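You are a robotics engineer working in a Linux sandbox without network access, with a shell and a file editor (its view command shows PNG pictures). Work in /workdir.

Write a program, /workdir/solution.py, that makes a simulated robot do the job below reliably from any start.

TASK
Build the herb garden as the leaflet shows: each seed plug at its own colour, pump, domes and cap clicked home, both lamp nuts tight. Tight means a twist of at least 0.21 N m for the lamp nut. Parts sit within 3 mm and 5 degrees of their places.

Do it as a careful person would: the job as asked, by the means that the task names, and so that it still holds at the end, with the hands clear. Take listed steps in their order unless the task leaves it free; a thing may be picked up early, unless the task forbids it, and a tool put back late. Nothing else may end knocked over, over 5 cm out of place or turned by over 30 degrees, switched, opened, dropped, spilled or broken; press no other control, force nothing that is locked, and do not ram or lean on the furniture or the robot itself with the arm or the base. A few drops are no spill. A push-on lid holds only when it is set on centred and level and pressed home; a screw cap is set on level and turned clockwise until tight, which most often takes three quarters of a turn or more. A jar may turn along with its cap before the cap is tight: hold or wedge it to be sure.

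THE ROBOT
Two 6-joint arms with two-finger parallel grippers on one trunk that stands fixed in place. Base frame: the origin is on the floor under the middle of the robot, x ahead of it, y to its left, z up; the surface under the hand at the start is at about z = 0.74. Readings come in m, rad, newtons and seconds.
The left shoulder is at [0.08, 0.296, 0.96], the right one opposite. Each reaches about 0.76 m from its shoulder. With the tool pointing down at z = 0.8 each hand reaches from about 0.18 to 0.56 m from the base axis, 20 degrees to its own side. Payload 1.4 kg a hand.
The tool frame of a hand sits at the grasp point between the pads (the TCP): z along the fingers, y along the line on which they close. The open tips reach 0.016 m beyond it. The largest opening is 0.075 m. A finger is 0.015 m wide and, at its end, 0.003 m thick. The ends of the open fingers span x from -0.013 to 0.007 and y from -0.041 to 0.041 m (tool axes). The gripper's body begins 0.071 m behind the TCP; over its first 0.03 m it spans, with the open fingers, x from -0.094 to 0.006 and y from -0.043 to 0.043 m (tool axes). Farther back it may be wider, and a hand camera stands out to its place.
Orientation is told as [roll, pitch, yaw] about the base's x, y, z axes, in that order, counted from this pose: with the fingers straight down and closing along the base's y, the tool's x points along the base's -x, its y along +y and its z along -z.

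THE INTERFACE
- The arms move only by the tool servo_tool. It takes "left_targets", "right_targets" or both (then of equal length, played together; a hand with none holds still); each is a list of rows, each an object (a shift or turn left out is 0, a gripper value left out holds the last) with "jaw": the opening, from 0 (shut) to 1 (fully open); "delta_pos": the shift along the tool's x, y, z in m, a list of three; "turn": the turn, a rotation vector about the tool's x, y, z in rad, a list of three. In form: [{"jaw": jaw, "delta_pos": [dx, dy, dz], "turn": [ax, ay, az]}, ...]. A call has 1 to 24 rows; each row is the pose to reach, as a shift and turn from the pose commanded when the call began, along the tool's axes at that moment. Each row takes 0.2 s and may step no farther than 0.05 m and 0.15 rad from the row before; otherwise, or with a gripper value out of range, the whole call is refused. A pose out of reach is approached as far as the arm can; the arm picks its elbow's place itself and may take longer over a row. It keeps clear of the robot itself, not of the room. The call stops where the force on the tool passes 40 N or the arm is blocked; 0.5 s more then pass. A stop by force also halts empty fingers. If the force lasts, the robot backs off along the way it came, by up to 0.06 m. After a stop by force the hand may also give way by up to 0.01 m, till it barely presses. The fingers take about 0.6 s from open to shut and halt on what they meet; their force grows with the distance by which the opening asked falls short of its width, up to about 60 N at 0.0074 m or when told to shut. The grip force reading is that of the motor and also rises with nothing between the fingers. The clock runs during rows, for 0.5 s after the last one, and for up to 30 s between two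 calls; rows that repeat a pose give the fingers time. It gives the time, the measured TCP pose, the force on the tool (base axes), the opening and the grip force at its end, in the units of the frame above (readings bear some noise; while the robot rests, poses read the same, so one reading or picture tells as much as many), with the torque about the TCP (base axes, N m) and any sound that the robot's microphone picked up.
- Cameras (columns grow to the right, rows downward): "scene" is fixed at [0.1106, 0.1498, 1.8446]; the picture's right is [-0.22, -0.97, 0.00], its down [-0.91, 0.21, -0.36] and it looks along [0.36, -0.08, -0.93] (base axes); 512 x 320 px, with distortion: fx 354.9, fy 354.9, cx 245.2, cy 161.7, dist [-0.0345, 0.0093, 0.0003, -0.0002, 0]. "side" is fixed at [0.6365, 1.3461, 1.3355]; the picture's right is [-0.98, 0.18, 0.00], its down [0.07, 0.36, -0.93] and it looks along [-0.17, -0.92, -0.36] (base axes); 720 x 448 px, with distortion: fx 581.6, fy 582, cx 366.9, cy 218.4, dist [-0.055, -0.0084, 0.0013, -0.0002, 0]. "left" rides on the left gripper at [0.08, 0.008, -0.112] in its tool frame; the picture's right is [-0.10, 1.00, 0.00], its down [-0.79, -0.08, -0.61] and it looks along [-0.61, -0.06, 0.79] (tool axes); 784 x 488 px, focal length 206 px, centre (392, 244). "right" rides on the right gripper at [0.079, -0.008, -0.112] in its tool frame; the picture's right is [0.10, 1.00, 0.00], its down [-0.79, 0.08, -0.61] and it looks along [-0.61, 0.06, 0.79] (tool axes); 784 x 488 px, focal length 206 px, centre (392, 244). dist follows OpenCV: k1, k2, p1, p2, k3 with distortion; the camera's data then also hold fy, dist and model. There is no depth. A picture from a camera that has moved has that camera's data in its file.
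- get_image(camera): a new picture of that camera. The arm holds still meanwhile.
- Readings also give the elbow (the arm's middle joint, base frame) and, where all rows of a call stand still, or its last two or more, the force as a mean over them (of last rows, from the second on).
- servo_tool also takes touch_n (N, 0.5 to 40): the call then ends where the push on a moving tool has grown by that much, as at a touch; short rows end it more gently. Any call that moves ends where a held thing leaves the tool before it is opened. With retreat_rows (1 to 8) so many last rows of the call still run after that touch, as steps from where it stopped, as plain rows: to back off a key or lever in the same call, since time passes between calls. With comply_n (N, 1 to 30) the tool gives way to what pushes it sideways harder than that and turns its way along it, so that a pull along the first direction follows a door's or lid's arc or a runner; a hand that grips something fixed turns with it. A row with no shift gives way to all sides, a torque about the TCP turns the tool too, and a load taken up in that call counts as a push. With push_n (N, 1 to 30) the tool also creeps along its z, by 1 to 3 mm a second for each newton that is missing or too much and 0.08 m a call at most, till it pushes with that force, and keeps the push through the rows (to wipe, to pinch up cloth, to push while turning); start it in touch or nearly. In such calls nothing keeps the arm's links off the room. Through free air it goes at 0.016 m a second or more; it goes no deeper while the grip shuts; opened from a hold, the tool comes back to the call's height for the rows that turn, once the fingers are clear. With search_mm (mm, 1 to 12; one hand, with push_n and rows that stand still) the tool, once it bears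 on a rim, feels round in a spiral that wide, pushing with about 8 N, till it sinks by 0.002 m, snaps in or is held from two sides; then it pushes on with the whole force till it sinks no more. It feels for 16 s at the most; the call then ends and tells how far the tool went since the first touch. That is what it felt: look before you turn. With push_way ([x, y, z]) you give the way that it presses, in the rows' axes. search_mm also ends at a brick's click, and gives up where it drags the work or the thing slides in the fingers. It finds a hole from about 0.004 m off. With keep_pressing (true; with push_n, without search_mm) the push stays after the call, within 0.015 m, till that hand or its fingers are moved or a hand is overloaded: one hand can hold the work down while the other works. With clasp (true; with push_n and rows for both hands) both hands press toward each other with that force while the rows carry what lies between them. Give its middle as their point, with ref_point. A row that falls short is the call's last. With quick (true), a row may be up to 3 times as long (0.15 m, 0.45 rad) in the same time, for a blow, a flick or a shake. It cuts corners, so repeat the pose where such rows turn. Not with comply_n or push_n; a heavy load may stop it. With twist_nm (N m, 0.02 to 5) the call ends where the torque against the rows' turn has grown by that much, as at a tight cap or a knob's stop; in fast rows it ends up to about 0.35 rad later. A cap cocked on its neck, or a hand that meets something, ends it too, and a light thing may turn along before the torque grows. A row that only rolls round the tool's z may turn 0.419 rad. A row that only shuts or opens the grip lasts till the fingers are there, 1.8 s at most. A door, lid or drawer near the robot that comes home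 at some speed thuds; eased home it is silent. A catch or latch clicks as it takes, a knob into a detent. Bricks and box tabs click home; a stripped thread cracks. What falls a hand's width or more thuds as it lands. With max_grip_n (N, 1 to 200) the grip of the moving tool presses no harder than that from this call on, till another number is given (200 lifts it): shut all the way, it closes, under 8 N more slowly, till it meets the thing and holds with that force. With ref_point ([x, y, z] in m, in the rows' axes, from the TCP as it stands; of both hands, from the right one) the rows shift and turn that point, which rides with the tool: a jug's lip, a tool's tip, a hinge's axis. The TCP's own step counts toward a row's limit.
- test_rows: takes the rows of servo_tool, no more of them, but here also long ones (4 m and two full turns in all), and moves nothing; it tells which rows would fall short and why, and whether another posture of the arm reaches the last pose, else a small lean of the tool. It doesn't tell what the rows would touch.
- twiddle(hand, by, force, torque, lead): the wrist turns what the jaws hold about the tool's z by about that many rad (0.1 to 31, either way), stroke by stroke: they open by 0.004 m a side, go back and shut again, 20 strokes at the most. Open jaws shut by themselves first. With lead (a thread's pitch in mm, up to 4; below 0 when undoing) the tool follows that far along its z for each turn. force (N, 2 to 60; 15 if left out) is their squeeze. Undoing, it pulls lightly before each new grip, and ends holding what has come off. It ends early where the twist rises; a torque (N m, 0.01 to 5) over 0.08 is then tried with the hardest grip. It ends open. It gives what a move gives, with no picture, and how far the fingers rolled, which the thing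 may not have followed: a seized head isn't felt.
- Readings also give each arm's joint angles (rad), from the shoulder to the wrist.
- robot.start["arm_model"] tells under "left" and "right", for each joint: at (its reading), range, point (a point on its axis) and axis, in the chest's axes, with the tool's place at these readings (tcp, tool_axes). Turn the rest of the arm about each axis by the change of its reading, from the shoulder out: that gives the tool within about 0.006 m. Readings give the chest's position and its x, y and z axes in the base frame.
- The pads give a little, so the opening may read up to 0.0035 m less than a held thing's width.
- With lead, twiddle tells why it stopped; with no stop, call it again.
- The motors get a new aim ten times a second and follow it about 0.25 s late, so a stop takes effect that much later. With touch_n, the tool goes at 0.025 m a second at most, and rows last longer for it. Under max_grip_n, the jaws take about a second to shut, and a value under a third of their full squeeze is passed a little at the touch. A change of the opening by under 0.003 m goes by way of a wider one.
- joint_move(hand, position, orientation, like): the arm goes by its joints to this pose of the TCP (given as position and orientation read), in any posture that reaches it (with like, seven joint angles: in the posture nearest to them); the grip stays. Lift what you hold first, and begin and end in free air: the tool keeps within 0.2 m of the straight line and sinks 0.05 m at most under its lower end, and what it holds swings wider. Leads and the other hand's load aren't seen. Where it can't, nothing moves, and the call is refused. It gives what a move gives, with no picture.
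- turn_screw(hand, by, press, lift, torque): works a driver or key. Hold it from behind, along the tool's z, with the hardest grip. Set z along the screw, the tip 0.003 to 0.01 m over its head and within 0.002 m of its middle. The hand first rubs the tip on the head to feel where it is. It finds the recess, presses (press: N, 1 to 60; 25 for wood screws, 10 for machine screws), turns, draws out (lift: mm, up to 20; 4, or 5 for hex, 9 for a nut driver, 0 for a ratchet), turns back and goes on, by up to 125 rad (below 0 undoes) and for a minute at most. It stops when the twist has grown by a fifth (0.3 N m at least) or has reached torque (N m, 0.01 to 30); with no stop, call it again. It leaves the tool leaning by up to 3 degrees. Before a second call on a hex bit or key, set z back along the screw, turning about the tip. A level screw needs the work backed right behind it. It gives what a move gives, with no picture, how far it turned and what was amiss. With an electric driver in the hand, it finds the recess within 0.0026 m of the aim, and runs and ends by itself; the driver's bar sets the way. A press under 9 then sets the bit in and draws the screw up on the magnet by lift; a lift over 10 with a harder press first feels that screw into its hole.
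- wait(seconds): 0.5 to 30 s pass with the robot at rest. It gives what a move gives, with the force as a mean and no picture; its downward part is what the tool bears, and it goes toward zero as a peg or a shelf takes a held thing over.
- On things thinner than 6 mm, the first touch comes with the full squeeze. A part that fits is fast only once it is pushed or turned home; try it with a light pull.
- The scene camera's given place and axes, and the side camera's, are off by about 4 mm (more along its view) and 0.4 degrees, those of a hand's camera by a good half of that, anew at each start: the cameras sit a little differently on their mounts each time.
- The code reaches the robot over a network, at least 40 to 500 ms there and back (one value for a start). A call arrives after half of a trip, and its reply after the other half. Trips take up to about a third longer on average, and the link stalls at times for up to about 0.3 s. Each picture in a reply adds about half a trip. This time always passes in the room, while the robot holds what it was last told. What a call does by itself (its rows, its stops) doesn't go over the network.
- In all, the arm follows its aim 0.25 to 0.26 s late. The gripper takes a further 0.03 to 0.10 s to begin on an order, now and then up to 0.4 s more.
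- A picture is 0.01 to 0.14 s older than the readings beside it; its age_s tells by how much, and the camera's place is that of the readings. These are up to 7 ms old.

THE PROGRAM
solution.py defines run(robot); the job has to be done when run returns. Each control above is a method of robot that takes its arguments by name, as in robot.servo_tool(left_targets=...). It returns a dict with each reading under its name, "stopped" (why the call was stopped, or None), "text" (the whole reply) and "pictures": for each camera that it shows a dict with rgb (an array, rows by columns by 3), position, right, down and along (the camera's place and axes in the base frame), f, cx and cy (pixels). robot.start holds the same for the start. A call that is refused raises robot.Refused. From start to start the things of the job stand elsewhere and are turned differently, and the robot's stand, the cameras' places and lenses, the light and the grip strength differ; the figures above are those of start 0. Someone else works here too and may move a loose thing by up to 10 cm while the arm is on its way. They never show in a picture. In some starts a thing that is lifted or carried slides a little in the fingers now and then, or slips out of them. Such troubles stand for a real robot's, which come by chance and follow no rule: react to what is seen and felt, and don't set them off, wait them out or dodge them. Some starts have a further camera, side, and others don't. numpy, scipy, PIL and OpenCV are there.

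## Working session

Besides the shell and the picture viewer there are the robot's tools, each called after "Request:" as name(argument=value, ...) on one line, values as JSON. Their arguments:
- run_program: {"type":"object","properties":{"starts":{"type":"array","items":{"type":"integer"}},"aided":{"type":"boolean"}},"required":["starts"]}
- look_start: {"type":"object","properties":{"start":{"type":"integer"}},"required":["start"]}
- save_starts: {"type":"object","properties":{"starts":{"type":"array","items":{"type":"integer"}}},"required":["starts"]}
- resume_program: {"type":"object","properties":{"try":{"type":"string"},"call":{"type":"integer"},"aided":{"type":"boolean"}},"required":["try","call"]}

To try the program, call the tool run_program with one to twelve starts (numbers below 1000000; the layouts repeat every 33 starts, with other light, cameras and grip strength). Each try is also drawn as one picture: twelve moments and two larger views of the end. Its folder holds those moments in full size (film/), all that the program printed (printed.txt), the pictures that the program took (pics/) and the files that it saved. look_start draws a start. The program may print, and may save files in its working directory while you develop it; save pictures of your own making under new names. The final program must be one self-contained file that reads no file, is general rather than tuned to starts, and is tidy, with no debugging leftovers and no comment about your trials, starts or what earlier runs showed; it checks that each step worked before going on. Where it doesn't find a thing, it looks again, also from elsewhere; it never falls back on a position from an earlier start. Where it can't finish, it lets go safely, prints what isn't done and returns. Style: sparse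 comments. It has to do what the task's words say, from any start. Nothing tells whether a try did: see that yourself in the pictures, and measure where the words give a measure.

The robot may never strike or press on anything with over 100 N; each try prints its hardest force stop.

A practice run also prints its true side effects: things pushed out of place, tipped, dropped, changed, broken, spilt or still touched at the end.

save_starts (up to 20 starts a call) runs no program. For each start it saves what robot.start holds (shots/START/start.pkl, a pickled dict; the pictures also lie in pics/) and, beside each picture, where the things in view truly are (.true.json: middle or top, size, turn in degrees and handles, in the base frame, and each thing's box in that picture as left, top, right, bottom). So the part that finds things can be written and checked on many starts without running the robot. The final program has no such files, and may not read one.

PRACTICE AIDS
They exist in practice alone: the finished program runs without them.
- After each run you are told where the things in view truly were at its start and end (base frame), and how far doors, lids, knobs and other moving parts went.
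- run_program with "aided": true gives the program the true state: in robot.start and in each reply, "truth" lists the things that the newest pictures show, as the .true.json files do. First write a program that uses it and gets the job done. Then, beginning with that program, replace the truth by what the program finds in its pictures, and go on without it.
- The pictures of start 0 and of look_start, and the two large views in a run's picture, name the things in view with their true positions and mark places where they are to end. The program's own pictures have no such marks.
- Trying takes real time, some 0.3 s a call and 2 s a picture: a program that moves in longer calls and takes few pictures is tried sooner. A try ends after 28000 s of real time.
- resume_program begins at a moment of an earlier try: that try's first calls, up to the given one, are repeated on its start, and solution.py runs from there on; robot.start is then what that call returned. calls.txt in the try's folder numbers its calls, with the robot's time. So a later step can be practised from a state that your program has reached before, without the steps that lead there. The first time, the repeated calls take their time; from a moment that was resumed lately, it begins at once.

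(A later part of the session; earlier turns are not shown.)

Request:
run_program(starts=[264,265,267,271,272,273,278,279,281,283,285,289])

```text
start 264: the program ran to its end; ended at 1501 s after 888 calls; force stops 0; side effects: none; picture: runs/034_start264/film.png
truly, at the start (base frame, m): garden tank middle [0.56, 0.069, 0.775], turned -77.0 degrees; pod deck middle [0.441, 0.367, 0.751], turned 3.0 degrees; pod basket middle [0.605, 0.493, 0.764], turned 143.0 degrees; basil seed plug middle [0.423, -0.075, 0.77], turned 12.0 degrees; pod basket middle [0.477, 0.553, 0.764], turned 85.0 degrees; thyme seed plug middle [0.496, -0.166, 0.776], turned -90.0 degrees; pod basket middle [0.729, 0.317, 0.764], turned -17.0 degrees; dill seed plug middle [0.664, -0.163, 0.751], turned 77.0 degrees; pod basket middle [0.349, 0.539, 0.764], turned 40.0 degrees; chive seed plug middle [0.376, -0.166, 0.776], turned -90.0 degrees; lamp bar middle [0.316, 0.064, 0.748], turned -94.0 degrees; lamp post middle [0.571, -0.321, 0.835], turned -117.0 degrees; lamp post middle [0.646, -0.359, 0.835], turned -117.0 degrees; water pump middle [0.391, 0.247, 0.758], turned 167.0 degrees; pod dome middle [0.324, -0.245, 0.758], turned 64.0 degrees; pod dome middle [0.408, -0.262, 0.758], turned -93.0 degrees
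truly, at the end (base frame, m): garden tank middle [0.447, 0.061, 0.775], turned -93.0 degrees; pod deck middle [0.446, 0.062, 0.813], turned -93.0 degrees; pod basket middle [0.45, 0.121, 0.795], turned 108.0 degrees; basil seed plug middle [0.452, 0.181, 0.805], turned 83.0 degrees; pod basket middle [0.439, -0.056, 0.795], turned 10.0 degrees; thyme seed plug middle [0.45, 0.121, 0.805], turned -52.0 degrees; pod basket middle [0.453, 0.18, 0.795], turned -29.0 degrees; dill seed plug middle [0.442, 0.005, 0.805], turned 84.0 degrees; pod basket middle [0.442, 0.004, 0.795], turned -37.0 degrees; chive seed plug middle [0.438, -0.057, 0.805], turned -93.0 degrees; lamp bar middle [0.316, 0.064, 0.748], turned -94.0 degrees; lamp post middle [0.339, 0.318, 0.748], turned 178.0 degrees; lamp post middle [0.647, -0.36, 0.835], turned -117.0 degrees; water pump middle [0.447, 0.061, 0.766], turned 87.0 degrees; pod dome middle [0.442, 0.004, 0.829], turned 89.0 degrees; pod dome middle [0.45, 0.121, 0.829], turned -46.0 degrees
Stopped: the post cannot be gripped where it is. Not done: post 1, post 2, lamp bar, nut 1, nut 2, nuts tight

start 265: the program ran to its end; ended at 1502 s after 858 calls; force stops 0; side effects: none; picture: runs/034_start265/film.png
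truly, at the start (base frame, m): garden tank middle [0.589, -0.003, 0.775], turned 97.0 degrees; pod deck middle [0.425, 0.261, 0.751], turned -2.0 degrees; pod basket middle [0.473, 0.514, 0.764], turned 170.0 degrees; basil seed plug middle [0.355, -0.067, 0.77], turned 102.0 degrees; pod basket middle [0.279, 0.4, 0.764], turned -152.0 degrees; thyme seed plug middle [0.506, -0.196, 0.751], turned 163.0 degrees; pod basket middle [0.673, 0.353, 0.764], turned -165.0 degrees; dill seed plug middle [0.538, -0.317, 0.77], turned -33.0 degrees; pod basket middle [0.454, 0.407, 0.764], turned 160.0 degrees; chive seed plug middle [0.343, -0.317, 0.77], turned 158.0 degrees; lamp bar middle [0.288, -0.035, 0.748], turned -89.0 degrees; lamp post middle [0.524, -0.485, 0.835], turned -82.0 degrees; lamp post middle [0.607, -0.473, 0.835], turned -82.0 degrees; water pump middle [0.369, 0.062, 0.758], turned 62.0 degrees; pod dome middle [0.364, -0.419, 0.758], turned 91.0 degrees; pod dome middle [0.449, -0.353, 0.758], turned -58.0 degrees
truly, at the end (base frame, m): garden tank middle [0.415, 0.001, 0.775], turned 89.0 degrees; pod deck middle [0.414, 0.002, 0.813], turned 89.0 degrees; pod basket middle [0.415, 0.12, 0.795], turned 89.0 degrees; basil seed plug middle [0.412, -0.118, 0.805], turned 67.0 degrees; pod basket middle [0.413, -0.057, 0.795], turned 109.0 degrees; thyme seed plug middle [0.413, -0.057, 0.805], turned 80.0 degrees; pod basket middle [0.414, 0.059, 0.795], turned 165.0 degrees; dill seed plug middle [0.413, 0.059, 0.805], turned 7.0 degrees; pod basket middle [0.412, -0.117, 0.795], turned 98.0 degrees; chive seed plug middle [0.414, 0.12, 0.805], turned -155.0 degrees; lamp bar middle [0.415, 0.001, 0.938], turned -91.0 degrees; lamp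 post middle [0.413, -0.165, 0.867], turned -93.0 degrees; lamp post middle [0.417, 0.167, 0.867], turned -93.0 degrees; water pump middle [0.415, 0.001, 0.766], turned 89.0 degrees; pod dome middle [0.414, 0.059, 0.829], turned 151.0 degrees; pod dome middle [0.412, -0.117, 0.829], turned -38.0 degrees

start 267: the program ran to its end; ended at 1536 s after 920 calls; force stops 0; side effects: none; picture: runs/034_start267/film.png
truly, at the start (base frame, m): garden tank middle [0.576, 0.036, 0.775], turned -100.0 degrees; pod deck middle [0.499, 0.31, 0.751], turned -6.0 degrees; pod basket middle [0.721, 0.387, 0.764], turned 2.0 degrees; basil seed plug middle [0.359, -0.121, 0.77], turned 130.0 degrees; pod basket middle [0.381, 0.46, 0.764], turned 33.0 degrees; thyme seed plug middle [0.414, -0.136, 0.77], turned 68.0 degrees; pod basket middle [0.411, 0.53, 0.764], turned 11.0 degrees; dill seed plug middle [0.647, -0.217, 0.751], turned -104.0 degrees; pod basket middle [0.559, 0.473, 0.764], turned -166.0 degrees; chive seed plug middle [0.36, -0.225, 0.776], turned -90.0 degrees; lamp bar middle [0.295, 0.017, 0.748], turned -90.0 degrees; lamp post middle [0.458, -0.396, 0.835], turned -107.0 degrees; lamp post middle [0.539, -0.42, 0.835], turned -107.0 degrees; water pump middle [0.404, 0.189, 0.758], turned 23.0 degrees; pod dome middle [0.327, -0.336, 0.758], turned -11.0 degrees; pod dome middle [0.421, -0.303, 0.758], turned -83.0 degrees
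truly, at the end (base frame, m): garden tank middle [0.423, 0.002, 0.775], turned -89.0 degrees; pod deck middle [0.422, 0.003, 0.813], turned -89.0 degrees; pod basket middle [0.422, -0.055, 0.795], turned -48.0 degrees; basil seed plug middle [0.418, 0.122, 0.805], turned 174.0 degrees; pod basket middle [0.419, 0.122, 0.795], turned -28.0 degrees; thyme seed plug middle [0.42, 0.063, 0.805], turned 118.0 degrees; pod basket middle [0.423, -0.115, 0.795], turned -69.0 degrees; dill seed plug middle [0.423, -0.055, 0.805], turned -135.0 degrees; pod basket middle [0.421, 0.062, 0.795], turned 148.0 degrees; chive seed plug middle [0.424, -0.115, 0.805], turned -71.0 degrees; lamp bar middle [0.424, 0.003, 0.938], turned -89.0 degrees; lamp post middle [0.42, 0.168, 0.867], turned -91.0 degrees; lamp post middle [0.426, -0.164, 0.867], turned -92.0 degrees; water pump middle [0.423, 0.002, 0.766], turned 92.0 degrees; pod dome middle [0.422, -0.055, 0.829], turned 29.0 degrees; pod dome middle [0.421, 0.062, 0.829], turned -32.0 degrees

start 271: the program ran to its end; ended at 951 s after 630 calls; force stops 0; side effects: none; picture: runs/034_start271/film.png
truly, at the start (base frame, m): garden tank middle [0.592, 0.035, 0.775], turned -96.0 degrees; pod deck middle [0.643, 0.327, 0.751], turned -13.0 degrees; pod basket middle [0.44, 0.413, 0.764], turned -12.0 degrees; basil seed plug middle [0.448, -0.142, 0.77], turned 154.0 degrees; pod basket middle [0.382, 0.306, 0.764], turned 147.0 degrees; thyme seed plug middle [0.532, -0.237, 0.776], turned -90.0 degrees; pod basket middle [0.366, 0.48, 0.764], turned -68.0 degrees; dill seed plug middle [0.592, -0.236, 0.776], turned -90.0 degrees; pod basket middle [0.667, 0.498, 0.764], turned 59.0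 degrees; chive seed plug middle [0.318, -0.314, 0.77], turned -157.0 degrees; lamp bar middle [0.345, 0.042, 0.748], turned 92.0 degrees; lamp post middle [0.598, -0.388, 0.835], turned -117.0 degrees; lamp post middle [0.673, -0.426, 0.835], turned -117.0 degrees; water pump middle [0.418, 0.149, 0.758], turned -138.0 degrees; pod dome middle [0.386, -0.31, 0.758], turned 59.0 degrees; pod dome middle [0.459, -0.336, 0.758], turned -75.0 degrees
truly, at the end (base frame, m): garden tank middle [0.474, -0.008, 0.775], turned -90.0 degrees; pod deck middle [0.473, -0.007, 0.813], turned -90.0 degrees; pod basket middle [0.473, 0.051, 0.795], turned -63.0 degrees; basil seed plug middle [0.343, -0.03, 0.786], turned 174.0 degrees; pod basket middle [0.473, 0.111, 0.795], turned 95.0 degrees; thyme seed plug middle [0.532, -0.237, 0.776], turned -90.0 degrees; pod basket middle [0.473, -0.064, 0.795], turned -140.0 degrees; dill seed plug middle [0.592, -0.236, 0.776], turned -90.0 degrees; pod basket middle [0.475, -0.286, 0.757], turned -97.0 degrees; chive seed plug middle [0.318, -0.314, 0.77], turned -157.0 degrees; lamp bar middle [0.345, 0.042, 0.748], turned 92.0 degrees; lamp post middle [0.598, -0.388, 0.835], turned -117.0 degrees; lamp post middle [0.673, -0.426, 0.835], turned -117.0 degrees; water pump middle [0.474, -0.008, 0.766], turned -90.0 degrees; pod dome middle [0.386, -0.31, 0.758], turned 59.0 degrees; pod dome middle [0.459, -0.336, 0.758], turned -75.0 degrees
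Stopped: the basket cannot be gripped where it is. Not done: chive basket, basil plug, thyme plug, dill plug, chive plug, basil dome, thyme dome, dill dome, chive dome, cap, post 1, post 2, lamp bar, nut 1, nut 2, nuts tight

start 272: the program ran to its end; ended at 1322 s after 844 calls; force stops 0; side effects: none; picture: runs/034_start272/film.png
truly, at the start (base frame, m): garden tank middle [0.534, 0.012, 0.775], turned -100.0 degrees; pod deck middle [0.381, 0.295, 0.751], turned -2.0 degrees; pod basket middle [0.279, 0.5, 0.764], turned -110.0 degrees; basil seed plug middle [0.375, -0.138, 0.77], turned 160.0 degrees; pod basket middle [0.471, 0.407, 0.764], turned 71.0 degrees; thyme seed plug middle [0.437, -0.224, 0.776], turned -90.0 degrees; pod basket middle [0.406, 0.428, 0.764], turned -82.0 degrees; dill seed plug middle [0.547, -0.247, 0.776], turned -60.0 degrees; pod basket middle [0.389, 0.497, 0.764], turned 50.0 degrees; chive seed plug middle [0.259, -0.281, 0.751], turned 0.0 degrees; lamp bar middle [0.241, 0.01, 0.748], turned -91.0 degrees; lamp post middle [0.352, -0.425, 0.835], turned -67.0 degrees; lamp post middle [0.43, -0.393, 0.835], turned -67.0 degrees; water pump middle [0.325, 0.158, 0.758], turned 43.0 degrees; pod dome middle [0.262, -0.332, 0.758], turned -112.0 degrees; pod dome middle [0.332, -0.306, 0.758], turned -100.0 degrees
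truly, at the end (base frame, m): garden tank middle [0.414, 0.003, 0.775], turned -90.0 degrees; pod deck middle [0.413, 0.003, 0.813], turned -90.0 degrees; pod basket middle [0.413, -0.116, 0.795], turned 129.0 degrees; basil seed plug middle [0.412, 0.121, 0.805], turned -148.0 degrees; pod basket middle [0.412, 0.121, 0.795], turned 15.0 degrees; thyme seed plug middle [0.412, 0.06, 0.805], turned -61.0 degrees; pod basket middle [0.413, 0.061, 0.795], turned -120.0 degrees; dill seed plug middle [0.412, -0.055, 0.805], turned -30.0 degrees; pod basket middle [0.412, -0.055, 0.795], turned -20.0 degrees; chive seed plug middle [0.414, -0.116, 0.805], turned 155.0 degrees; lamp bar middle [0.414, 0.002, 0.938], turned -90.0 degrees; lamp post middle [0.414, -0.163, 0.867], turned -3.0 degrees; lamp post middle [0.414, 0.169, 0.867], turned -3.0 degrees; water pump middle [0.414, 0.003, 0.766], turned 90.0 degrees; pod dome middle [0.412, -0.055, 0.829], turned -32.0 degrees; pod dome middle [0.413, 0.061, 0.829], turned -52.0 degrees

start 273: the program ran to its end; ended at 1326 s after 797 calls; force stops 0; side effects: none; picture: runs/034_start273/film.png
truly, at the start (base frame, m): garden tank middle [0.526, 0.053, 0.775], turned -93.0 degrees; pod deck middle [0.385, 0.377, 0.751], turned 3.0 degrees; pod basket middle [0.268, 0.511, 0.764], turned -148.0 degrees; basil seed plug middle [0.417, -0.037, 0.77], turned 118.0 degrees; pod basket middle [0.71, 0.368, 0.764], turned -144.0 degrees; thyme seed plug middle [0.43, -0.175, 0.776], turned -90.0 degrees; pod basket middle [0.458, 0.602, 0.764], turned -93.0 degrees; dill seed plug middle [0.547, -0.172, 0.776], turned -14.0 degrees; pod basket middle [0.415, 0.498, 0.764], turned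 14.0 degrees; chive seed plug middle [0.31, -0.175, 0.776], turned -90.0 degrees; lamp bar middle [0.253, 0.059, 0.748], turned -83.0 degrees; lamp post middle [0.411, -0.354, 0.835], turned -97.0 degrees; lamp post middle [0.494, -0.364, 0.835], turned -97.0 degrees; water pump middle [0.365, 0.237, 0.758], turned 22.0 degrees; pod dome middle [0.252, -0.281, 0.758], turned 120.0 degrees; pod dome middle [0.33, -0.334, 0.758], turned -98.0 degrees
truly, at the end (base frame, m): garden tank middle [0.417, 0.042, 0.775], turned -93.0 degrees; pod deck middle [0.416, 0.041, 0.813], turned -93.0 degrees; pod basket middle [0.411, -0.017, 0.795], turned 124.0 degrees; basil seed plug middle [0.421, 0.16, 0.805], turned 164.0 degrees; pod basket middle [0.421, 0.159, 0.795], turned -174.0 degrees; thyme seed plug middle [0.418, 0.098, 0.805], turned -105.0 degrees; pod basket middle [0.408, -0.076, 0.795], turned -171.0 degrees; dill seed plug middle [0.411, -0.016, 0.805], turned 1.0 degrees; pod basket middle [0.418, 0.098, 0.795], turned -43.0 degrees; chive seed plug middle [0.407, -0.076, 0.805], turned -84.0 degrees; lamp bar middle [0.417, 0.041, 0.938], turned -93.0 degrees; lamp post middle [0.426, 0.207, 0.867], turned -6.0 degrees; lamp post middle [0.407, -0.124, 0.867], turned -96.0 degrees; water pump middle [0.417, 0.042, 0.766], turned 87.0 degrees; pod dome middle [0.411, -0.017, 0.829], turned 87.0 degrees; pod dome middle [0.408, -0.076, 0.829], turned -112.0 degrees

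start 278: the program ran to its end; ended at 1090 s after 665 calls; force stops 0; side effects: none; picture: runs/034_start278/film.png
truly, at the start (base frame, m): garden tank middle [0.589, -0.007, 0.775], turned -94.0 degrees; pod deck middle [0.48, 0.266, 0.751], turned -3.0 degrees; pod basket middle [0.376, 0.388, 0.764], turned -103.0 degrees; basil seed plug middle [0.461, -0.271, 0.776], turned -92.0 degrees; pod basket middle [0.457, 0.152, 0.764], turned 71.0 degrees; thyme seed plug middle [0.521, -0.273, 0.776], turned -92.0 degrees; pod basket middle [0.613, 0.449, 0.764], turned -15.0 degrees; dill seed plug middle [0.716, -0.251, 0.77], turned -111.0 degrees; pod basket middle [0.535, 0.386, 0.764], turned -41.0 degrees; chive seed plug middle [0.401, -0.269, 0.776], turned -92.0 degrees; lamp bar middle [0.359, -0.04, 0.748], turned -92.0 degrees; lamp post middle [0.455, -0.492, 0.835], turned -72.0 degrees; lamp post middle [0.535, -0.465, 0.835], turned -72.0 degrees; water pump middle [0.457, 0.077, 0.758], turned 16.0 degrees; pod dome middle [0.39, -0.358, 0.758], turned -112.0 degrees; pod dome middle [0.492, -0.357, 0.758], turned -116.0 degrees
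truly, at the end (base frame, m): garden tank middle [0.499, 0.01, 0.775], turned -90.0 degrees; pod deck middle [0.498, 0.01, 0.813], turned -90.0 degrees; pod basket middle [0.497, -0.048, 0.795], turned -150.0 degrees; basil seed plug middle [0.497, 0.128, 0.805], turned -55.0 degrees; pod basket middle [0.498, 0.127, 0.795], turned 28.0 degrees; thyme seed plug middle [0.497, 0.068, 0.805], turned -55.0 degrees; pod basket middle [0.496, -0.109, 0.795], turned -78.0 degrees; dill seed plug middle [0.497, -0.048, 0.805], turned -81.0 degrees; pod basket middle [0.497, 0.068, 0.795], turned -53.0 degrees; chive seed plug middle [0.496, -0.11, 0.805], turned -82.0 degrees; lamp bar middle [0.359, -0.04, 0.748], turned -92.0 degrees; lamp post middle [0.455, -0.492, 0.835], turned -72.0 degrees; lamp post middle [0.316, 0.13, 0.748], turned -29.0 degrees; water pump middle [0.499, 0.01, 0.766], turned 90.0 degrees; pod dome middle [0.497, -0.048, 0.829], turned -71.0 degrees; pod dome middle [0.498, 0.127, 0.829], turned -56.0 degrees
Stopped: the post cannot be gripped where it is. Not done: post 1, post 2, lamp bar, nut 1, nut 2, nuts tight

start 279: the program ran to its end; ended at 1516 s after 932 calls; force stops 0; side effects: none; picture: runs/034_start279/film.png
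truly, at the start (base frame, m): garden tank middle [0.56, 0.13, 0.775], turned -90.0 degrees; pod deck middle [0.528, 0.477, 0.751], turned -6.0 degrees; pod basket middle [0.448, 0.618, 0.764], turned -41.0 degrees; basil seed plug middle [0.469, -0.087, 0.77], turned 65.0 degrees; pod basket middle [0.318, 0.38, 0.764], turned 101.0 degrees; thyme seed plug middle [0.57, -0.084, 0.77], turned -83.0 degrees; pod basket middle [0.355, 0.611, 0.764], turned -149.0 degrees; dill seed plug middle [0.68, -0.055, 0.77], turned -162.0 degrees; pod basket middle [0.696, 0.269, 0.764], turned 180.0 degrees; chive seed plug middle [0.375, -0.07, 0.77], turned 120.0 degrees; lamp bar middle [0.354, 0.155, 0.748], turned 88.0 degrees; lamp post middle [0.488, -0.299, 0.835], turned -101.0 degrees; lamp post middle [0.57, -0.315, 0.835], turned -101.0 degrees; water pump middle [0.457, 0.356, 0.758], turned -67.0 degrees; pod dome middle [0.341, -0.216, 0.758], turned -91.0 degrees; pod dome middle [0.452, -0.225, 0.758], turned -99.0 degrees
truly, at the end (base frame, m): garden tank middle [0.473, 0.094, 0.775], turned -93.0 degrees; pod deck middle [0.472, 0.095, 0.813], turned -93.0 degrees; pod basket middle [0.468, 0.037, 0.795], turned -109.0 degrees; basil seed plug middle [0.478, 0.213, 0.805], turned 84.0 degrees; pod basket middle [0.475, 0.152, 0.795], turned 65.0 degrees; pod basket middle [0.465, -0.024, 0.795], turned 128.0 degrees; dill seed plug middle [0.468, 0.038, 0.805], turned -156.0 degrees; pod basket middle [0.478, 0.213, 0.795], turned 176.0 degrees; chive seed plug middle [0.464, -0.024, 0.805], turned 157.0 degrees; lamp bar middle [0.473, 0.095, 0.938], turned 86.0 degrees; lamp post middle [0.483, 0.26, 0.867], turned -6.0 degrees; lamp post middle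 [0.463, -0.072, 0.867], turned -96.0 degrees; water pump middle [0.473, 0.094, 0.766], turned -93.0 degrees; pod dome middle [0.465, -0.024, 0.829], turned -64.0 degrees; pod dome middle [0.468, 0.037, 0.829], turned -42.0 degrees; pod dome middle [0.475, 0.152, 0.829], turned -67.0 degrees

start 281: the program ran to its end; ended at 1660 s after 881 calls; force stops 0; side effects: none; picture: runs/034_start281/film.png
truly, at the start (base frame, m): garden tank middle [0.638, 0.0, 0.775], turned -91.0 degrees; pod deck middle [0.627, 0.32, 0.751], turned 7.0 degrees; pod basket middle [0.466, 0.159, 0.764], turned 84.0 degrees; basil seed plug middle [0.47, -0.275, 0.776], turned -90.0 degrees; pod basket middle [0.353, 0.445, 0.764], turned -67.0 degrees; thyme seed plug middle [0.53, -0.275, 0.776], turned -90.0 degrees; pod basket middle [0.415, 0.316, 0.764], turned 48.0 degrees; dill seed plug middle [0.731, -0.297, 0.77], turned -65.0 degrees; pod basket middle [0.499, 0.459, 0.764], turned -117.0 degrees; chive seed plug middle [0.377, -0.187, 0.77], turned 32.0 degrees; lamp bar middle [0.362, 0.039, 0.748], turned -82.0 degrees; lamp post middle [0.519, -0.455, 0.835], turned -86.0 degrees; lamp post middle [0.602, -0.448, 0.835], turned -86.0 degrees; water pump middle [0.445, 0.1, 0.758], turned -90.0 degrees; pod dome middle [0.372, -0.407, 0.758], turned 143.0 degrees; pod dome middle [0.485, -0.36, 0.758], turned -125.0 degrees
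truly, at the end (base frame, m): garden tank middle [0.506, -0.027, 0.775], turned -88.0 degrees; pod deck middle [0.505, -0.028, 0.813], turned -88.0 degrees; pod basket middle [0.5, 0.09, 0.795], turned 73.0 degrees; basil seed plug middle [0.5, 0.09, 0.805], turned -49.0 degrees; pod basket middle [0.51, -0.147, 0.795], turned -149.0 degrees; thyme seed plug middle [0.502, 0.028, 0.805], turned -46.0 degrees; pod basket middle [0.502, 0.029, 0.795], turned -4.0 degrees; dill seed plug middle [0.506, -0.087, 0.805], turned -43.0 degrees; pod basket middle [0.507, -0.086, 0.795], turned 174.0 degrees; chive seed plug middle [0.51, -0.147, 0.805], turned 28.0 degrees; lamp bar middle [0.362, 0.039, 0.748], turned -82.0 degrees; lamp post middle [0.499, 0.139, 0.867], turned -86.0 degrees; lamp post middle [0.513, -0.193, 0.867], turned -89.0 degrees; water pump middle [0.506, -0.027, 0.766], turned -88.0 degrees; pod dome middle [0.51, -0.147, 0.829], turned -173.0 degrees; pod dome middle [0.5, 0.09, 0.829], turned -25.0 degrees
Stopped: the bar cannot be lifted over the posts. Not done: lamp bar, nut 1, nut 2, nuts tight

start 283: the program ran to its end; ended at 1399 s after 937 calls; force stops 0; side effects: none; picture: runs/034_start283/film.png
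truly, at the start (base frame, m): garden tank middle [0.564, 0.011, 0.775], turned -89.0 degrees; pod deck middle [0.481, 0.291, 0.751], turned 1.0 degrees; pod basket middle [0.647, 0.43, 0.764], turned 39.0 degrees; basil seed plug middle [0.394, -0.339, 0.77], turned -46.0 degrees; pod basket middle [0.508, 0.472, 0.764], turned -74.0 degrees; thyme seed plug middle [0.534, -0.276, 0.776], turned -90.0 degrees; pod basket middle [0.429, 0.475, 0.764], turned -99.0 degrees; dill seed plug middle [0.594, -0.276, 0.776], turned -90.0 degrees; pod basket middle [0.706, 0.052, 0.764], turned -133.0 degrees; chive seed plug middle [0.345, -0.336, 0.77], turned -131.0 degrees; lamp bar middle [0.344, -0.042, 0.748], turned -94.0 degrees; lamp post middle [0.521, -0.458, 0.835], turned -89.0 degrees; lamp post middle [0.605, -0.456, 0.835], turned -89.0 degrees; water pump middle [0.449, 0.112, 0.758], turned 5.0 degrees; pod dome middle [0.357, -0.421, 0.758], turned -39.0 degrees; pod dome middle [0.449, -0.344, 0.758], turned -87.0 degrees
truly, at the end (base frame, m): garden tank middle [0.476, 0.001, 0.775], turned -90.0 degrees; pod deck middle [0.475, 0.0, 0.813], turned -90.0 degrees; pod basket middle [0.474, 0.057, 0.795], turned -6.0 degrees; basil seed plug middle [0.473, 0.119, 0.805], turned 11.0 degrees; pod basket middle [0.474, -0.058, 0.795], turned -119.0 degrees; thyme seed plug middle [0.473, 0.057, 0.805], turned -51.0 degrees; pod basket middle [0.474, -0.118, 0.795], turned -164.0 degrees; dill seed plug middle [0.474, -0.058, 0.805], turned -59.0 degrees; pod basket middle [0.473, 0.118, 0.795], turned -120.0 degrees; chive seed plug middle [0.473, -0.118, 0.805], turned -91.0 degrees; lamp bar middle [0.476, 0.002, 0.938], turned -90.0 degrees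; lamp post middle [0.475, 0.168, 0.867], turned -2.0 degrees; lamp post middle [0.476, -0.165, 0.868], turned -93.0 degrees; water pump middle [0.476, 0.001, 0.766], turned 90.0 degrees; pod dome middle [0.474, -0.118, 0.829], turned -19.0 degrees; pod dome middle [0.474, 0.057, 0.829], turned -47.0 degrees

start 285: the program ran to its end; ended at 1277 s after 841 calls; force stops 0; side effects: none; picture: runs/034_start285/film.png
truly, at the start (base frame, m): garden tank middle [0.538, -0.018, 0.775], turned -100.0 degrees; pod deck middle [0.436, 0.263, 0.751], turned 0.0 degrees; pod basket middle [0.293, 0.404, 0.764], turned -65.0 degrees; basil seed plug middle [0.304, -0.333, 0.77], turned 102.0 degrees; pod basket middle [0.568, 0.461, 0.764], turned 97.0 degrees; thyme seed plug middle [0.633, -0.319, 0.77], turned 98.0 degrees; pod basket middle [0.45, 0.432, 0.764], turned 58.0 degrees; dill seed plug middle [0.6, -0.207, 0.752], turned -145.0 degrees; pod basket middle [0.638, 0.274, 0.764], turned 111.0 degrees; chive seed plug middle [0.315, -0.283, 0.776], turned 32.0 degrees; lamp bar middle [0.315, -0.028, 0.748], turned -90.0 degrees; lamp post middle [0.415, -0.484, 0.835], turned -82.0 degrees; lamp post middle [0.499, -0.472, 0.835], turned -82.0 degrees; water pump middle [0.405, 0.168, 0.758], turned -113.0 degrees; pod dome middle [0.314, -0.46, 0.758], turned -158.0 degrees; pod dome middle [0.364, -0.392, 0.758], turned -52.0 degrees
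truly, at the end (base frame, m): garden tank middle [0.442, 0.002, 0.775], turned -89.0 degrees; pod deck middle [0.441, 0.002, 0.813], turned -89.0 degrees; pod basket middle [0.441, -0.055, 0.795], turned -165.0 degrees; basil seed plug middle [0.438, 0.12, 0.805], turned -156.0 degrees; pod basket middle [0.443, -0.116, 0.795], turned 32.0 degrees; thyme seed plug middle [0.438, 0.059, 0.805], turned 148.0 degrees; pod basket middle [0.44, 0.06, 0.795], turned -3.0 degrees; dill seed plug middle [0.442, -0.056, 0.805], turned 157.0 degrees; pod basket middle [0.438, 0.121, 0.795], turned 84.0 degrees; chive seed plug middle [0.441, -0.116, 0.805], turned 60.0 degrees; lamp bar middle [0.443, 0.001, 0.938], turned -89.0 degrees; lamp post middle [0.445, -0.164, 0.867], turned -92.0 degrees; lamp post middle [0.439, 0.168, 0.867], turned -2.0 degrees; water pump middle [0.442, 0.002, 0.766], turned -89.0 degrees; pod dome middle [0.443, -0.116, 0.829], turned -28.0 degrees; pod dome middle [0.44, 0.06, 0.829], turned 8.0 degrees

start 289: the program ran to its end; ended at 1539 s after 952 calls; force stops 0; side effects: none; picture: runs/034_start289/film.png
truly, at the start (base frame, m): garden tank middle [0.594, -0.048, 0.775], turned -92.0 degrees; pod deck middle [0.748, 0.304, 0.751], turned 2.0 degrees; pod basket middle [0.562, 0.302, 0.764], turned 177.0 degrees; basil seed plug middle [0.357, -0.247, 0.77], turned 15.0 degrees; pod basket middle [0.574, 0.412, 0.764], turned 51.0 degrees; thyme seed plug middle [0.53, -0.325, 0.776], turned -90.0 degrees; pod basket middle [0.414, 0.238, 0.764], turned -17.0 degrees; dill seed plug middle [0.511, -0.267, 0.77], turned -55.0 degrees; pod basket middle [0.468, 0.361, 0.764], turned -2.0 degrees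; chive seed plug middle [0.309, -0.315, 0.77], turned 75.0 degrees; lamp bar middle [0.342, -0.029, 0.748], turned -93.0 degrees; lamp post middle [0.515, -0.515, 0.835], turned -79.0 degrees; lamp post middle [0.598, -0.499, 0.835], turned -79.0 degrees; water pump middle [0.455, 0.033, 0.758], turned 83.0 degrees; pod dome middle [0.39, -0.433, 0.758], turned 150.0 degrees; pod dome middle [0.484, -0.406, 0.758], turned -36.0 degrees
truly, at the end (base frame, m): garden tank middle [0.474, -0.001, 0.775], turned -91.0 degrees; pod deck middle [0.473, 0.0, 0.813], turned -91.0 degrees; pod basket middle [0.474, 0.059, 0.795], turned 140.0 degrees; basil seed plug middle [0.473, 0.119, 0.805], turned 55.0 degrees; pod basket middle [0.472, -0.118, 0.795], turned -13.0 degrees; thyme seed plug middle [0.473, 0.059, 0.805], turned -50.0 degrees; pod basket middle [0.474, 0.118, 0.795], turned -48.0 degrees; dill seed plug middle [0.472, -0.058, 0.805], turned -35.0 degrees; pod basket middle [0.473, -0.058, 0.795], turned -48.0 degrees; chive seed plug middle [0.473, -0.119, 0.805], turned 94.0 degrees; lamp bar middle [0.475, -0.002, 0.938], turned -91.0 degrees; lamp post middle [0.472, -0.167, 0.868], turned -94.0 degrees; lamp post middle [0.476, 0.166, 0.867], turned -3.0 degrees; water pump middle [0.474, -0.001, 0.766], turned 89.0 degrees; pod dome middle [0.473, -0.058, 0.829], turned -151.0 degrees; pod dome middle [0.474, 0.059, 0.829], turned 33.0 degrees
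```

```bash
cd /workdir; cat mis.sh lg.sh; ./mis.sh "034_*" 12
```

```text
#!/bin/bash
# mis.sh RUNGLOB: mishaps, gone/found after the survey, stops
for r in runs/$1; do echo "== $r $(tail -1 $r/dbg.txt | cut -c1-30)"; awk '/SAVED survey/{f=1} f' $r/dbg.txt | grep -E "MISHAP|gone|found|>>.*(stop|heard|reach)" | grep -v "heard: snap" | sed -E 's/ [0-9]+s\]/]/; s/ +/ /g; s/(\.[0-9][0-9][0-9])[0-9]+/\1/g' | cut -c1-${3:-110} | head -${2:-14}; done
#!/bin/bash
# lg.sh RUN FROM_CALL TO_CALL [l]: dbg lines (looks only shown in brief unless l)
awk -v a=$2 -v b=$3 '{n=substr($1,2)+0} /^\[/ && n>=a && n<=b' runs/$1/dbg.txt | { [ "$4" = l ] && cat || sed -E '/look/{s/ [a-z]{3,4} [0-9.]+\/[0-9]+\/[0-9]+//g}'; } | sed -E 's/ [0-9]+s\]/]/; s/ +/ /g; s/\[ /[/g; s/(\.[0-9][0-9])[0-9]+/\1/g' | cut -c1-170
== runs/034_start264 [888 1501s] cpu 99.873691388
[40] MISHAP tank within reach the pump is not where it was seen
[64] gone pump
[64] found pump [0.43 0.202 0.74 ] 0.57 0
[147] MISHAP pump the pump is not where it was seen
[172] gone pump
[172] found pump [0.307 0.078 0.776] 0.29 90
[196] MISHAP pump the pump is not where it was seen
[220] gone pump
[220] found pump [0.367 0.284 0.759] 0.54 90
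[744] MISHAP in hand the post is not where it should be
[747] MISHAP post 1 the post is not where it should be
[786] gone post
== runs/034_start265 [858 1502s] cpu 69.96887614
[519] MISHAP in hand the post is not where it should be
[522] MISHAP post 2 the post is not where it should be
[561] found post [0.383 0.33 0.739] 0.65 0
[828] >> stopped in row 16 (left hand): the torque grew by the amount asked; the commanded pose is now the mea
[846] >> stopped in row 9 (right hand): the torque grew by the amount asked; the commanded pose is now the mea
== runs/034_start267 [920 1536s] cpu 79.141590439
[537] MISHAP in hand the post is not where it should be
[540] MISHAP post 1 the post is not where it should be
[579] found post [0.438 0.37 0.739] 0.54 0
[638] MISHAP in hand a part cannot be lined up with its place
[897] >> stopped in row 11 (right hand): the torque grew by the amount asked; the commanded pose is now the me
[907] >> stopped in row 14 (left hand): the torque grew by the amount asked; the commanded pose is now the mea
== runs/034_start271 [630 951s] cpu 118.108404493
[77] MISHAP tank within reach the nut is not where it was seen
[101] gone nut
[101] found nut [0.434 0.052 0.74 ] 0.67 0
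[266] >> heard: thud | stopped in row 9 (left hand): the held thing left the tool; the commanded pose is now t
[268] MISHAP in hand a move was stopped
[269] MISHAP deck a move was stopped
[294] found deck [0.627 0.33 0.739] 0.66 0
[380] >> stopped in row 24 (left hand): the held thing left the tool; the commanded pose is now the measured o
[382] MISHAP in hand a move was stopped
[383] MISHAP chive basket a move was stopped
[451] MISHAP chive basket no basket is to be found
[517] MISHAP chive basket no basket is to be found
== runs/034_start272 [844 1322s] cpu 68.338258329
[546] MISHAP in hand a part cannot be lined up with its place
[603] >> right hand out of reach, approached as far as the arm can: row 2 (row 2: the arm would meet the robot
[605] MISHAP lamp bar a move was stopped
[819] >> stopped in row 13 (left hand): the torque grew by the amount asked; the commanded pose is now the mea
[831] >> stopped in row 3 (right hand): the torque grew by the amount asked; the commanded pose is now the mea
== runs/034_start273 [797 1326s] cpu 65.067533148
[127] gone basket
[127] found basket [0.459 0.533 0.74 ] 0.56 0
[560] >> left hand out of reach, approached as far as the arm can: row 1 (row 1: the arm would meet the robot'
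[562] MISHAP lamp bar a move was stopped
[774] >> stopped in row 11 (right hand): the torque grew by the amount asked; the commanded pose is now the me
[784] >> stopped in row 4 (left hand): the torque grew by the amount asked; the commanded pose is now the meas
== runs/034_start278 [665 1090s] cpu 64.3112747
[525] MISHAP in hand the post is not where it should be
[526] MISHAP post 1 the post is not where it should be
[551] gone post
[551] found post [0.542 0.078 0.82 ] 0.49 90
[556] MISHAP post 1 the post cannot be gripped where it is
[590] MISHAP post 1 the fingers did not close on the post
[614] MISHAP post 1 the post cannot be gripped where it is
[638] MISHAP post 1 the post cannot be gripped where it is
[662] MISHAP post 1 the post cannot be gripped where it is
== runs/034_start279 [932 1516s] cpu 72.599140798
[107] MISHAP pump the pump is not where it was seen
[131] gone pump
[131] found pump [0.567 0.347 0.74 ] 0.69 0
[894] >> stopped in row 5 (left hand): the torque grew by the amount asked; the commanded pose is now the meas
[920] >> stopped in row 14 (right hand): the torque grew by the amount asked; the commanded pose is now the me
== runs/034_start281 [881 1660s] cpu 72.846441543
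[368] MISHAP basil dome the dome did not click home
[392] gone dome
[630] MISHAP in hand the post is not where it should be
[633] MISHAP post 1 the post is not where it should be
[672] found post [0.494 0.347 0.748] 0.69 90
[758] MISHAP lamp bar the bar cannot be lifted over the posts
[782] MISHAP lamp bar the bar cannot be lifted over the posts
[806] MISHAP lamp bar the bar cannot be lifted over the posts
[830] MISHAP lamp bar the bar cannot be lifted over the posts
[854] MISHAP lamp bar the bar cannot be lifted over the posts
[878] MISHAP lamp bar the bar cannot be lifted over the posts
== runs/034_start283 [937 1399s] cpu 63.477229936
[620] MISHAP lamp bar a part cannot be lined up with its place
[645] found bar [ 0.348 -0.035 0.739] 0.70 2
[904] >> stopped in row 10 (right hand): the torque grew by the amount asked; the commanded pose is now the me
[925] >> stopped in row 11 (left hand): the torque grew by the amount asked; the commanded pose is now the mea
== runs/034_start285 [841 1277s] cpu 69.366851999
[52] MISHAP tank within reach the nut is not where it was seen
[76] gone nut
[76] found nut [0.433 0.036 0.74 ] 0.72 0
[816] >> stopped in row 12 (right hand): the torque grew by the amount asked; the commanded pose is now the me
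[827] >> stopped in row 11 (left hand): the torque grew by the amount asked; the commanded pose is now the mea
== runs/034_start289 [952 1539s] cpu 81.359650395
[26] MISHAP tank within reach the pump is not where it was seen
[50] gone pump
[50] found pump [ 0.416 -0.042 0.74 ] 0.66 0
[136] >> stopped in row 9 (left hand): the held thing left the tool; the commanded pose is now the measured on
[138] MISHAP in hand a move was stopped
[139] MISHAP pump a move was stopped
[164] found pump [ 0.343 -0.05 0.755] 0.62 0
[937] >> stopped in row 12 (left hand): the torque grew by the amount asked; the commanded pose is now the mea
```

```bash
cd /workdir; ./lg.sh 034_start264 733 747 l; echo; ./lg.sh 034_start265 508 522 l; echo; ./lg.sh 034_start278 514 526 l
```

```text
[733] look l deck 0.98/65/5 dome 0.68/115/6 basi 0.00/0/0 bask 0.98/7/0 TANK 0.99/79/1 POST 0.92/120/11
[734] look r deck 0.00/183/48 bar 0.00/0/0 cap 0.96/41/1 dome 0.81/124/1 TANK 0.98/90/1 POST 0.83/108/9
[734] line up seen [-1.37 -1.41 ] turn 0.23 tilt [-0.00 1.67] height 9.4
[735] line up [1.23 0.84] turn 0.62 tilt [0.19 1.21] height 8.2
[736] line up [1.55 -0.80] turn 0.38 tilt [0.14 1.08] height 7.7
[737] line up [0.69 1.80] turn 0.77 tilt [0.53 1.29] height 8.4
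[738] line up [0.61 0.12 ] turn 0.45 tilt [0.13 1.33] height 8.5
[739] look l deck 0.98/69/5 dome 0.68/119/2 basi 0.00/0/0 bask 0.98/6/0 TANK 0.98/78/0 POST 0.91/123/4
[740] sought post 0.83 0.91 [-6.85 0.04 0. 1.27 13.53 -3.96 ]
[740] look r deck 0.00/151/31 bar 0.00/0/0 cap 0.94/34/1 dome 0.80/123/0 TANK 0.99/94/1 POST 0.69/163/2
[740] line up seen [1.29 -5.96] turn 4.10 tilt [-14.18 2.17] height 14.7
[741] line up [-1.61 -0.17] turn -0.15 tilt [-11.19 3.02] height 16.3
[742] line up [2.05 0.22] turn 0.10 tilt [-11.13 2.25] height 14.0
[743] line up [-0.36 0.12] turn -0.09 tilt [-11.27 2.79] height 15.6
[744] look l deck 0.98/36/0 dome 0.76/106/2 basi 0.00/0/0 bask 0.98/7/0 TANK 0.99/78/0 POST 0.32/159/1
[744] MISHAP in hand the post is not where it should be
[747] look l tank 0.99/87/1 deck 0.99/54/1 dome 0.96/86/1 basi 0.00/0/0 POST 0.39/177/4
[747] MISHAP post 1 the post is not where it should be

[508] look l deck 0.74/141/8 bar 0.99/240/4 dome 0.87/77/11 chiv 0.00/0/0 TANK 0.99/152/3 POST 0.89/131/2
[509] sought post 0.86 0.93 [-14.96 0.95 1.14 -0.58 -1.90 -5.13]
[509] look r deck 0.93/157/21 cap 0.53/50/9 dome 0.80/119/1 dill 0.00/0/0 TANK 0.99/89/5 POST 0.79/146/0
[510] approach [0.94 -1.56 2.35]
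[511] look l deck 0.77/135/9 bar 0.98/77/6 dome 0.83/82/20 chiv 0.00/0/0 TANK 0.92/168/4 POST 0.66/75/7
[512] sought post 0.77 0.86 [-14.00 3.24 -3.17 0.36 -1.51 -3.33]
[512] look r deck 0.93/161/12 cap 0.69/44/20 dome 0.82/121/1 dill 0.00/0/0 TANK 0.99/91/3 POST 0.77/147/0
[512] line up seen [6.29 15.79] turn 4.21 tilt [-0.13 0.14] height 1.7
[513] line up [6.17 14.90] turn 4.02 tilt [-0.22 -0.24] height 4.5
[514] line up [-1.29 1.1 ] turn 0.15 tilt [2.51 -0.79] height 2.2
[515] line up [4.09 0.68] turn 0.34 tilt [2.69 -0.04] height 2.1
[516] line up [0.81 0.26] turn 0.16 tilt [2.61 -0.47] height 2.1
[517] line up [0.52 1.15] turn 0.25 tilt [2.64 -0.55] height 2.1
[518] line up [0.02 -0.19 ] turn 0.21 tilt [2.90 -0.61] height 1.8
[519] look l deck 0.85/137/5 dome 0.83/87/6 chiv 0.00/0/0 dome 0.86/79/14 TANK 0.96/160/5 POST 0.33/156/4
[519] MISHAP in hand the post is not where it should be
[522] look l tank 0.97/165/4 deck 0.79/152/9 bar 0.96/10/0 dome 0.82/89/8 POST 0.37/154/2
[522] MISHAP post 2 the post is not where it should be

[515] look r post 0.74/99/7 hold 0.89/24/0 rack 0.72/71/5 tank 0.87/143/1 POST 0.89/134/2
[515] in hand [-0.84 -0.01 -0.71 -0.38 -2.17 0.75]
[515] set down post [0.34 0.2 0.74 ]
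[518] look r tank 0.93/75/5 deck 0.77/74/3 dome 0.83/40/2 dome 0.65/121/3 POST 0.79/168/1
[519] approach [0.40 -1.62 -3.40]
[520] approach [1.34 -1.14 -2.10]
[521] approach [1.14 -1.89 -2.13]
[522] approach [0.18 -3.32 -0.07 ]
[525] look r tank 0.96/85/2 deck 0.75/85/1 dome 0.79/32/0 dome 0.58/118/0 POST 0.22/184/3
[525] MISHAP in hand the post is not where it should be
[526] MISHAP post 1 the post is not where it should be
```

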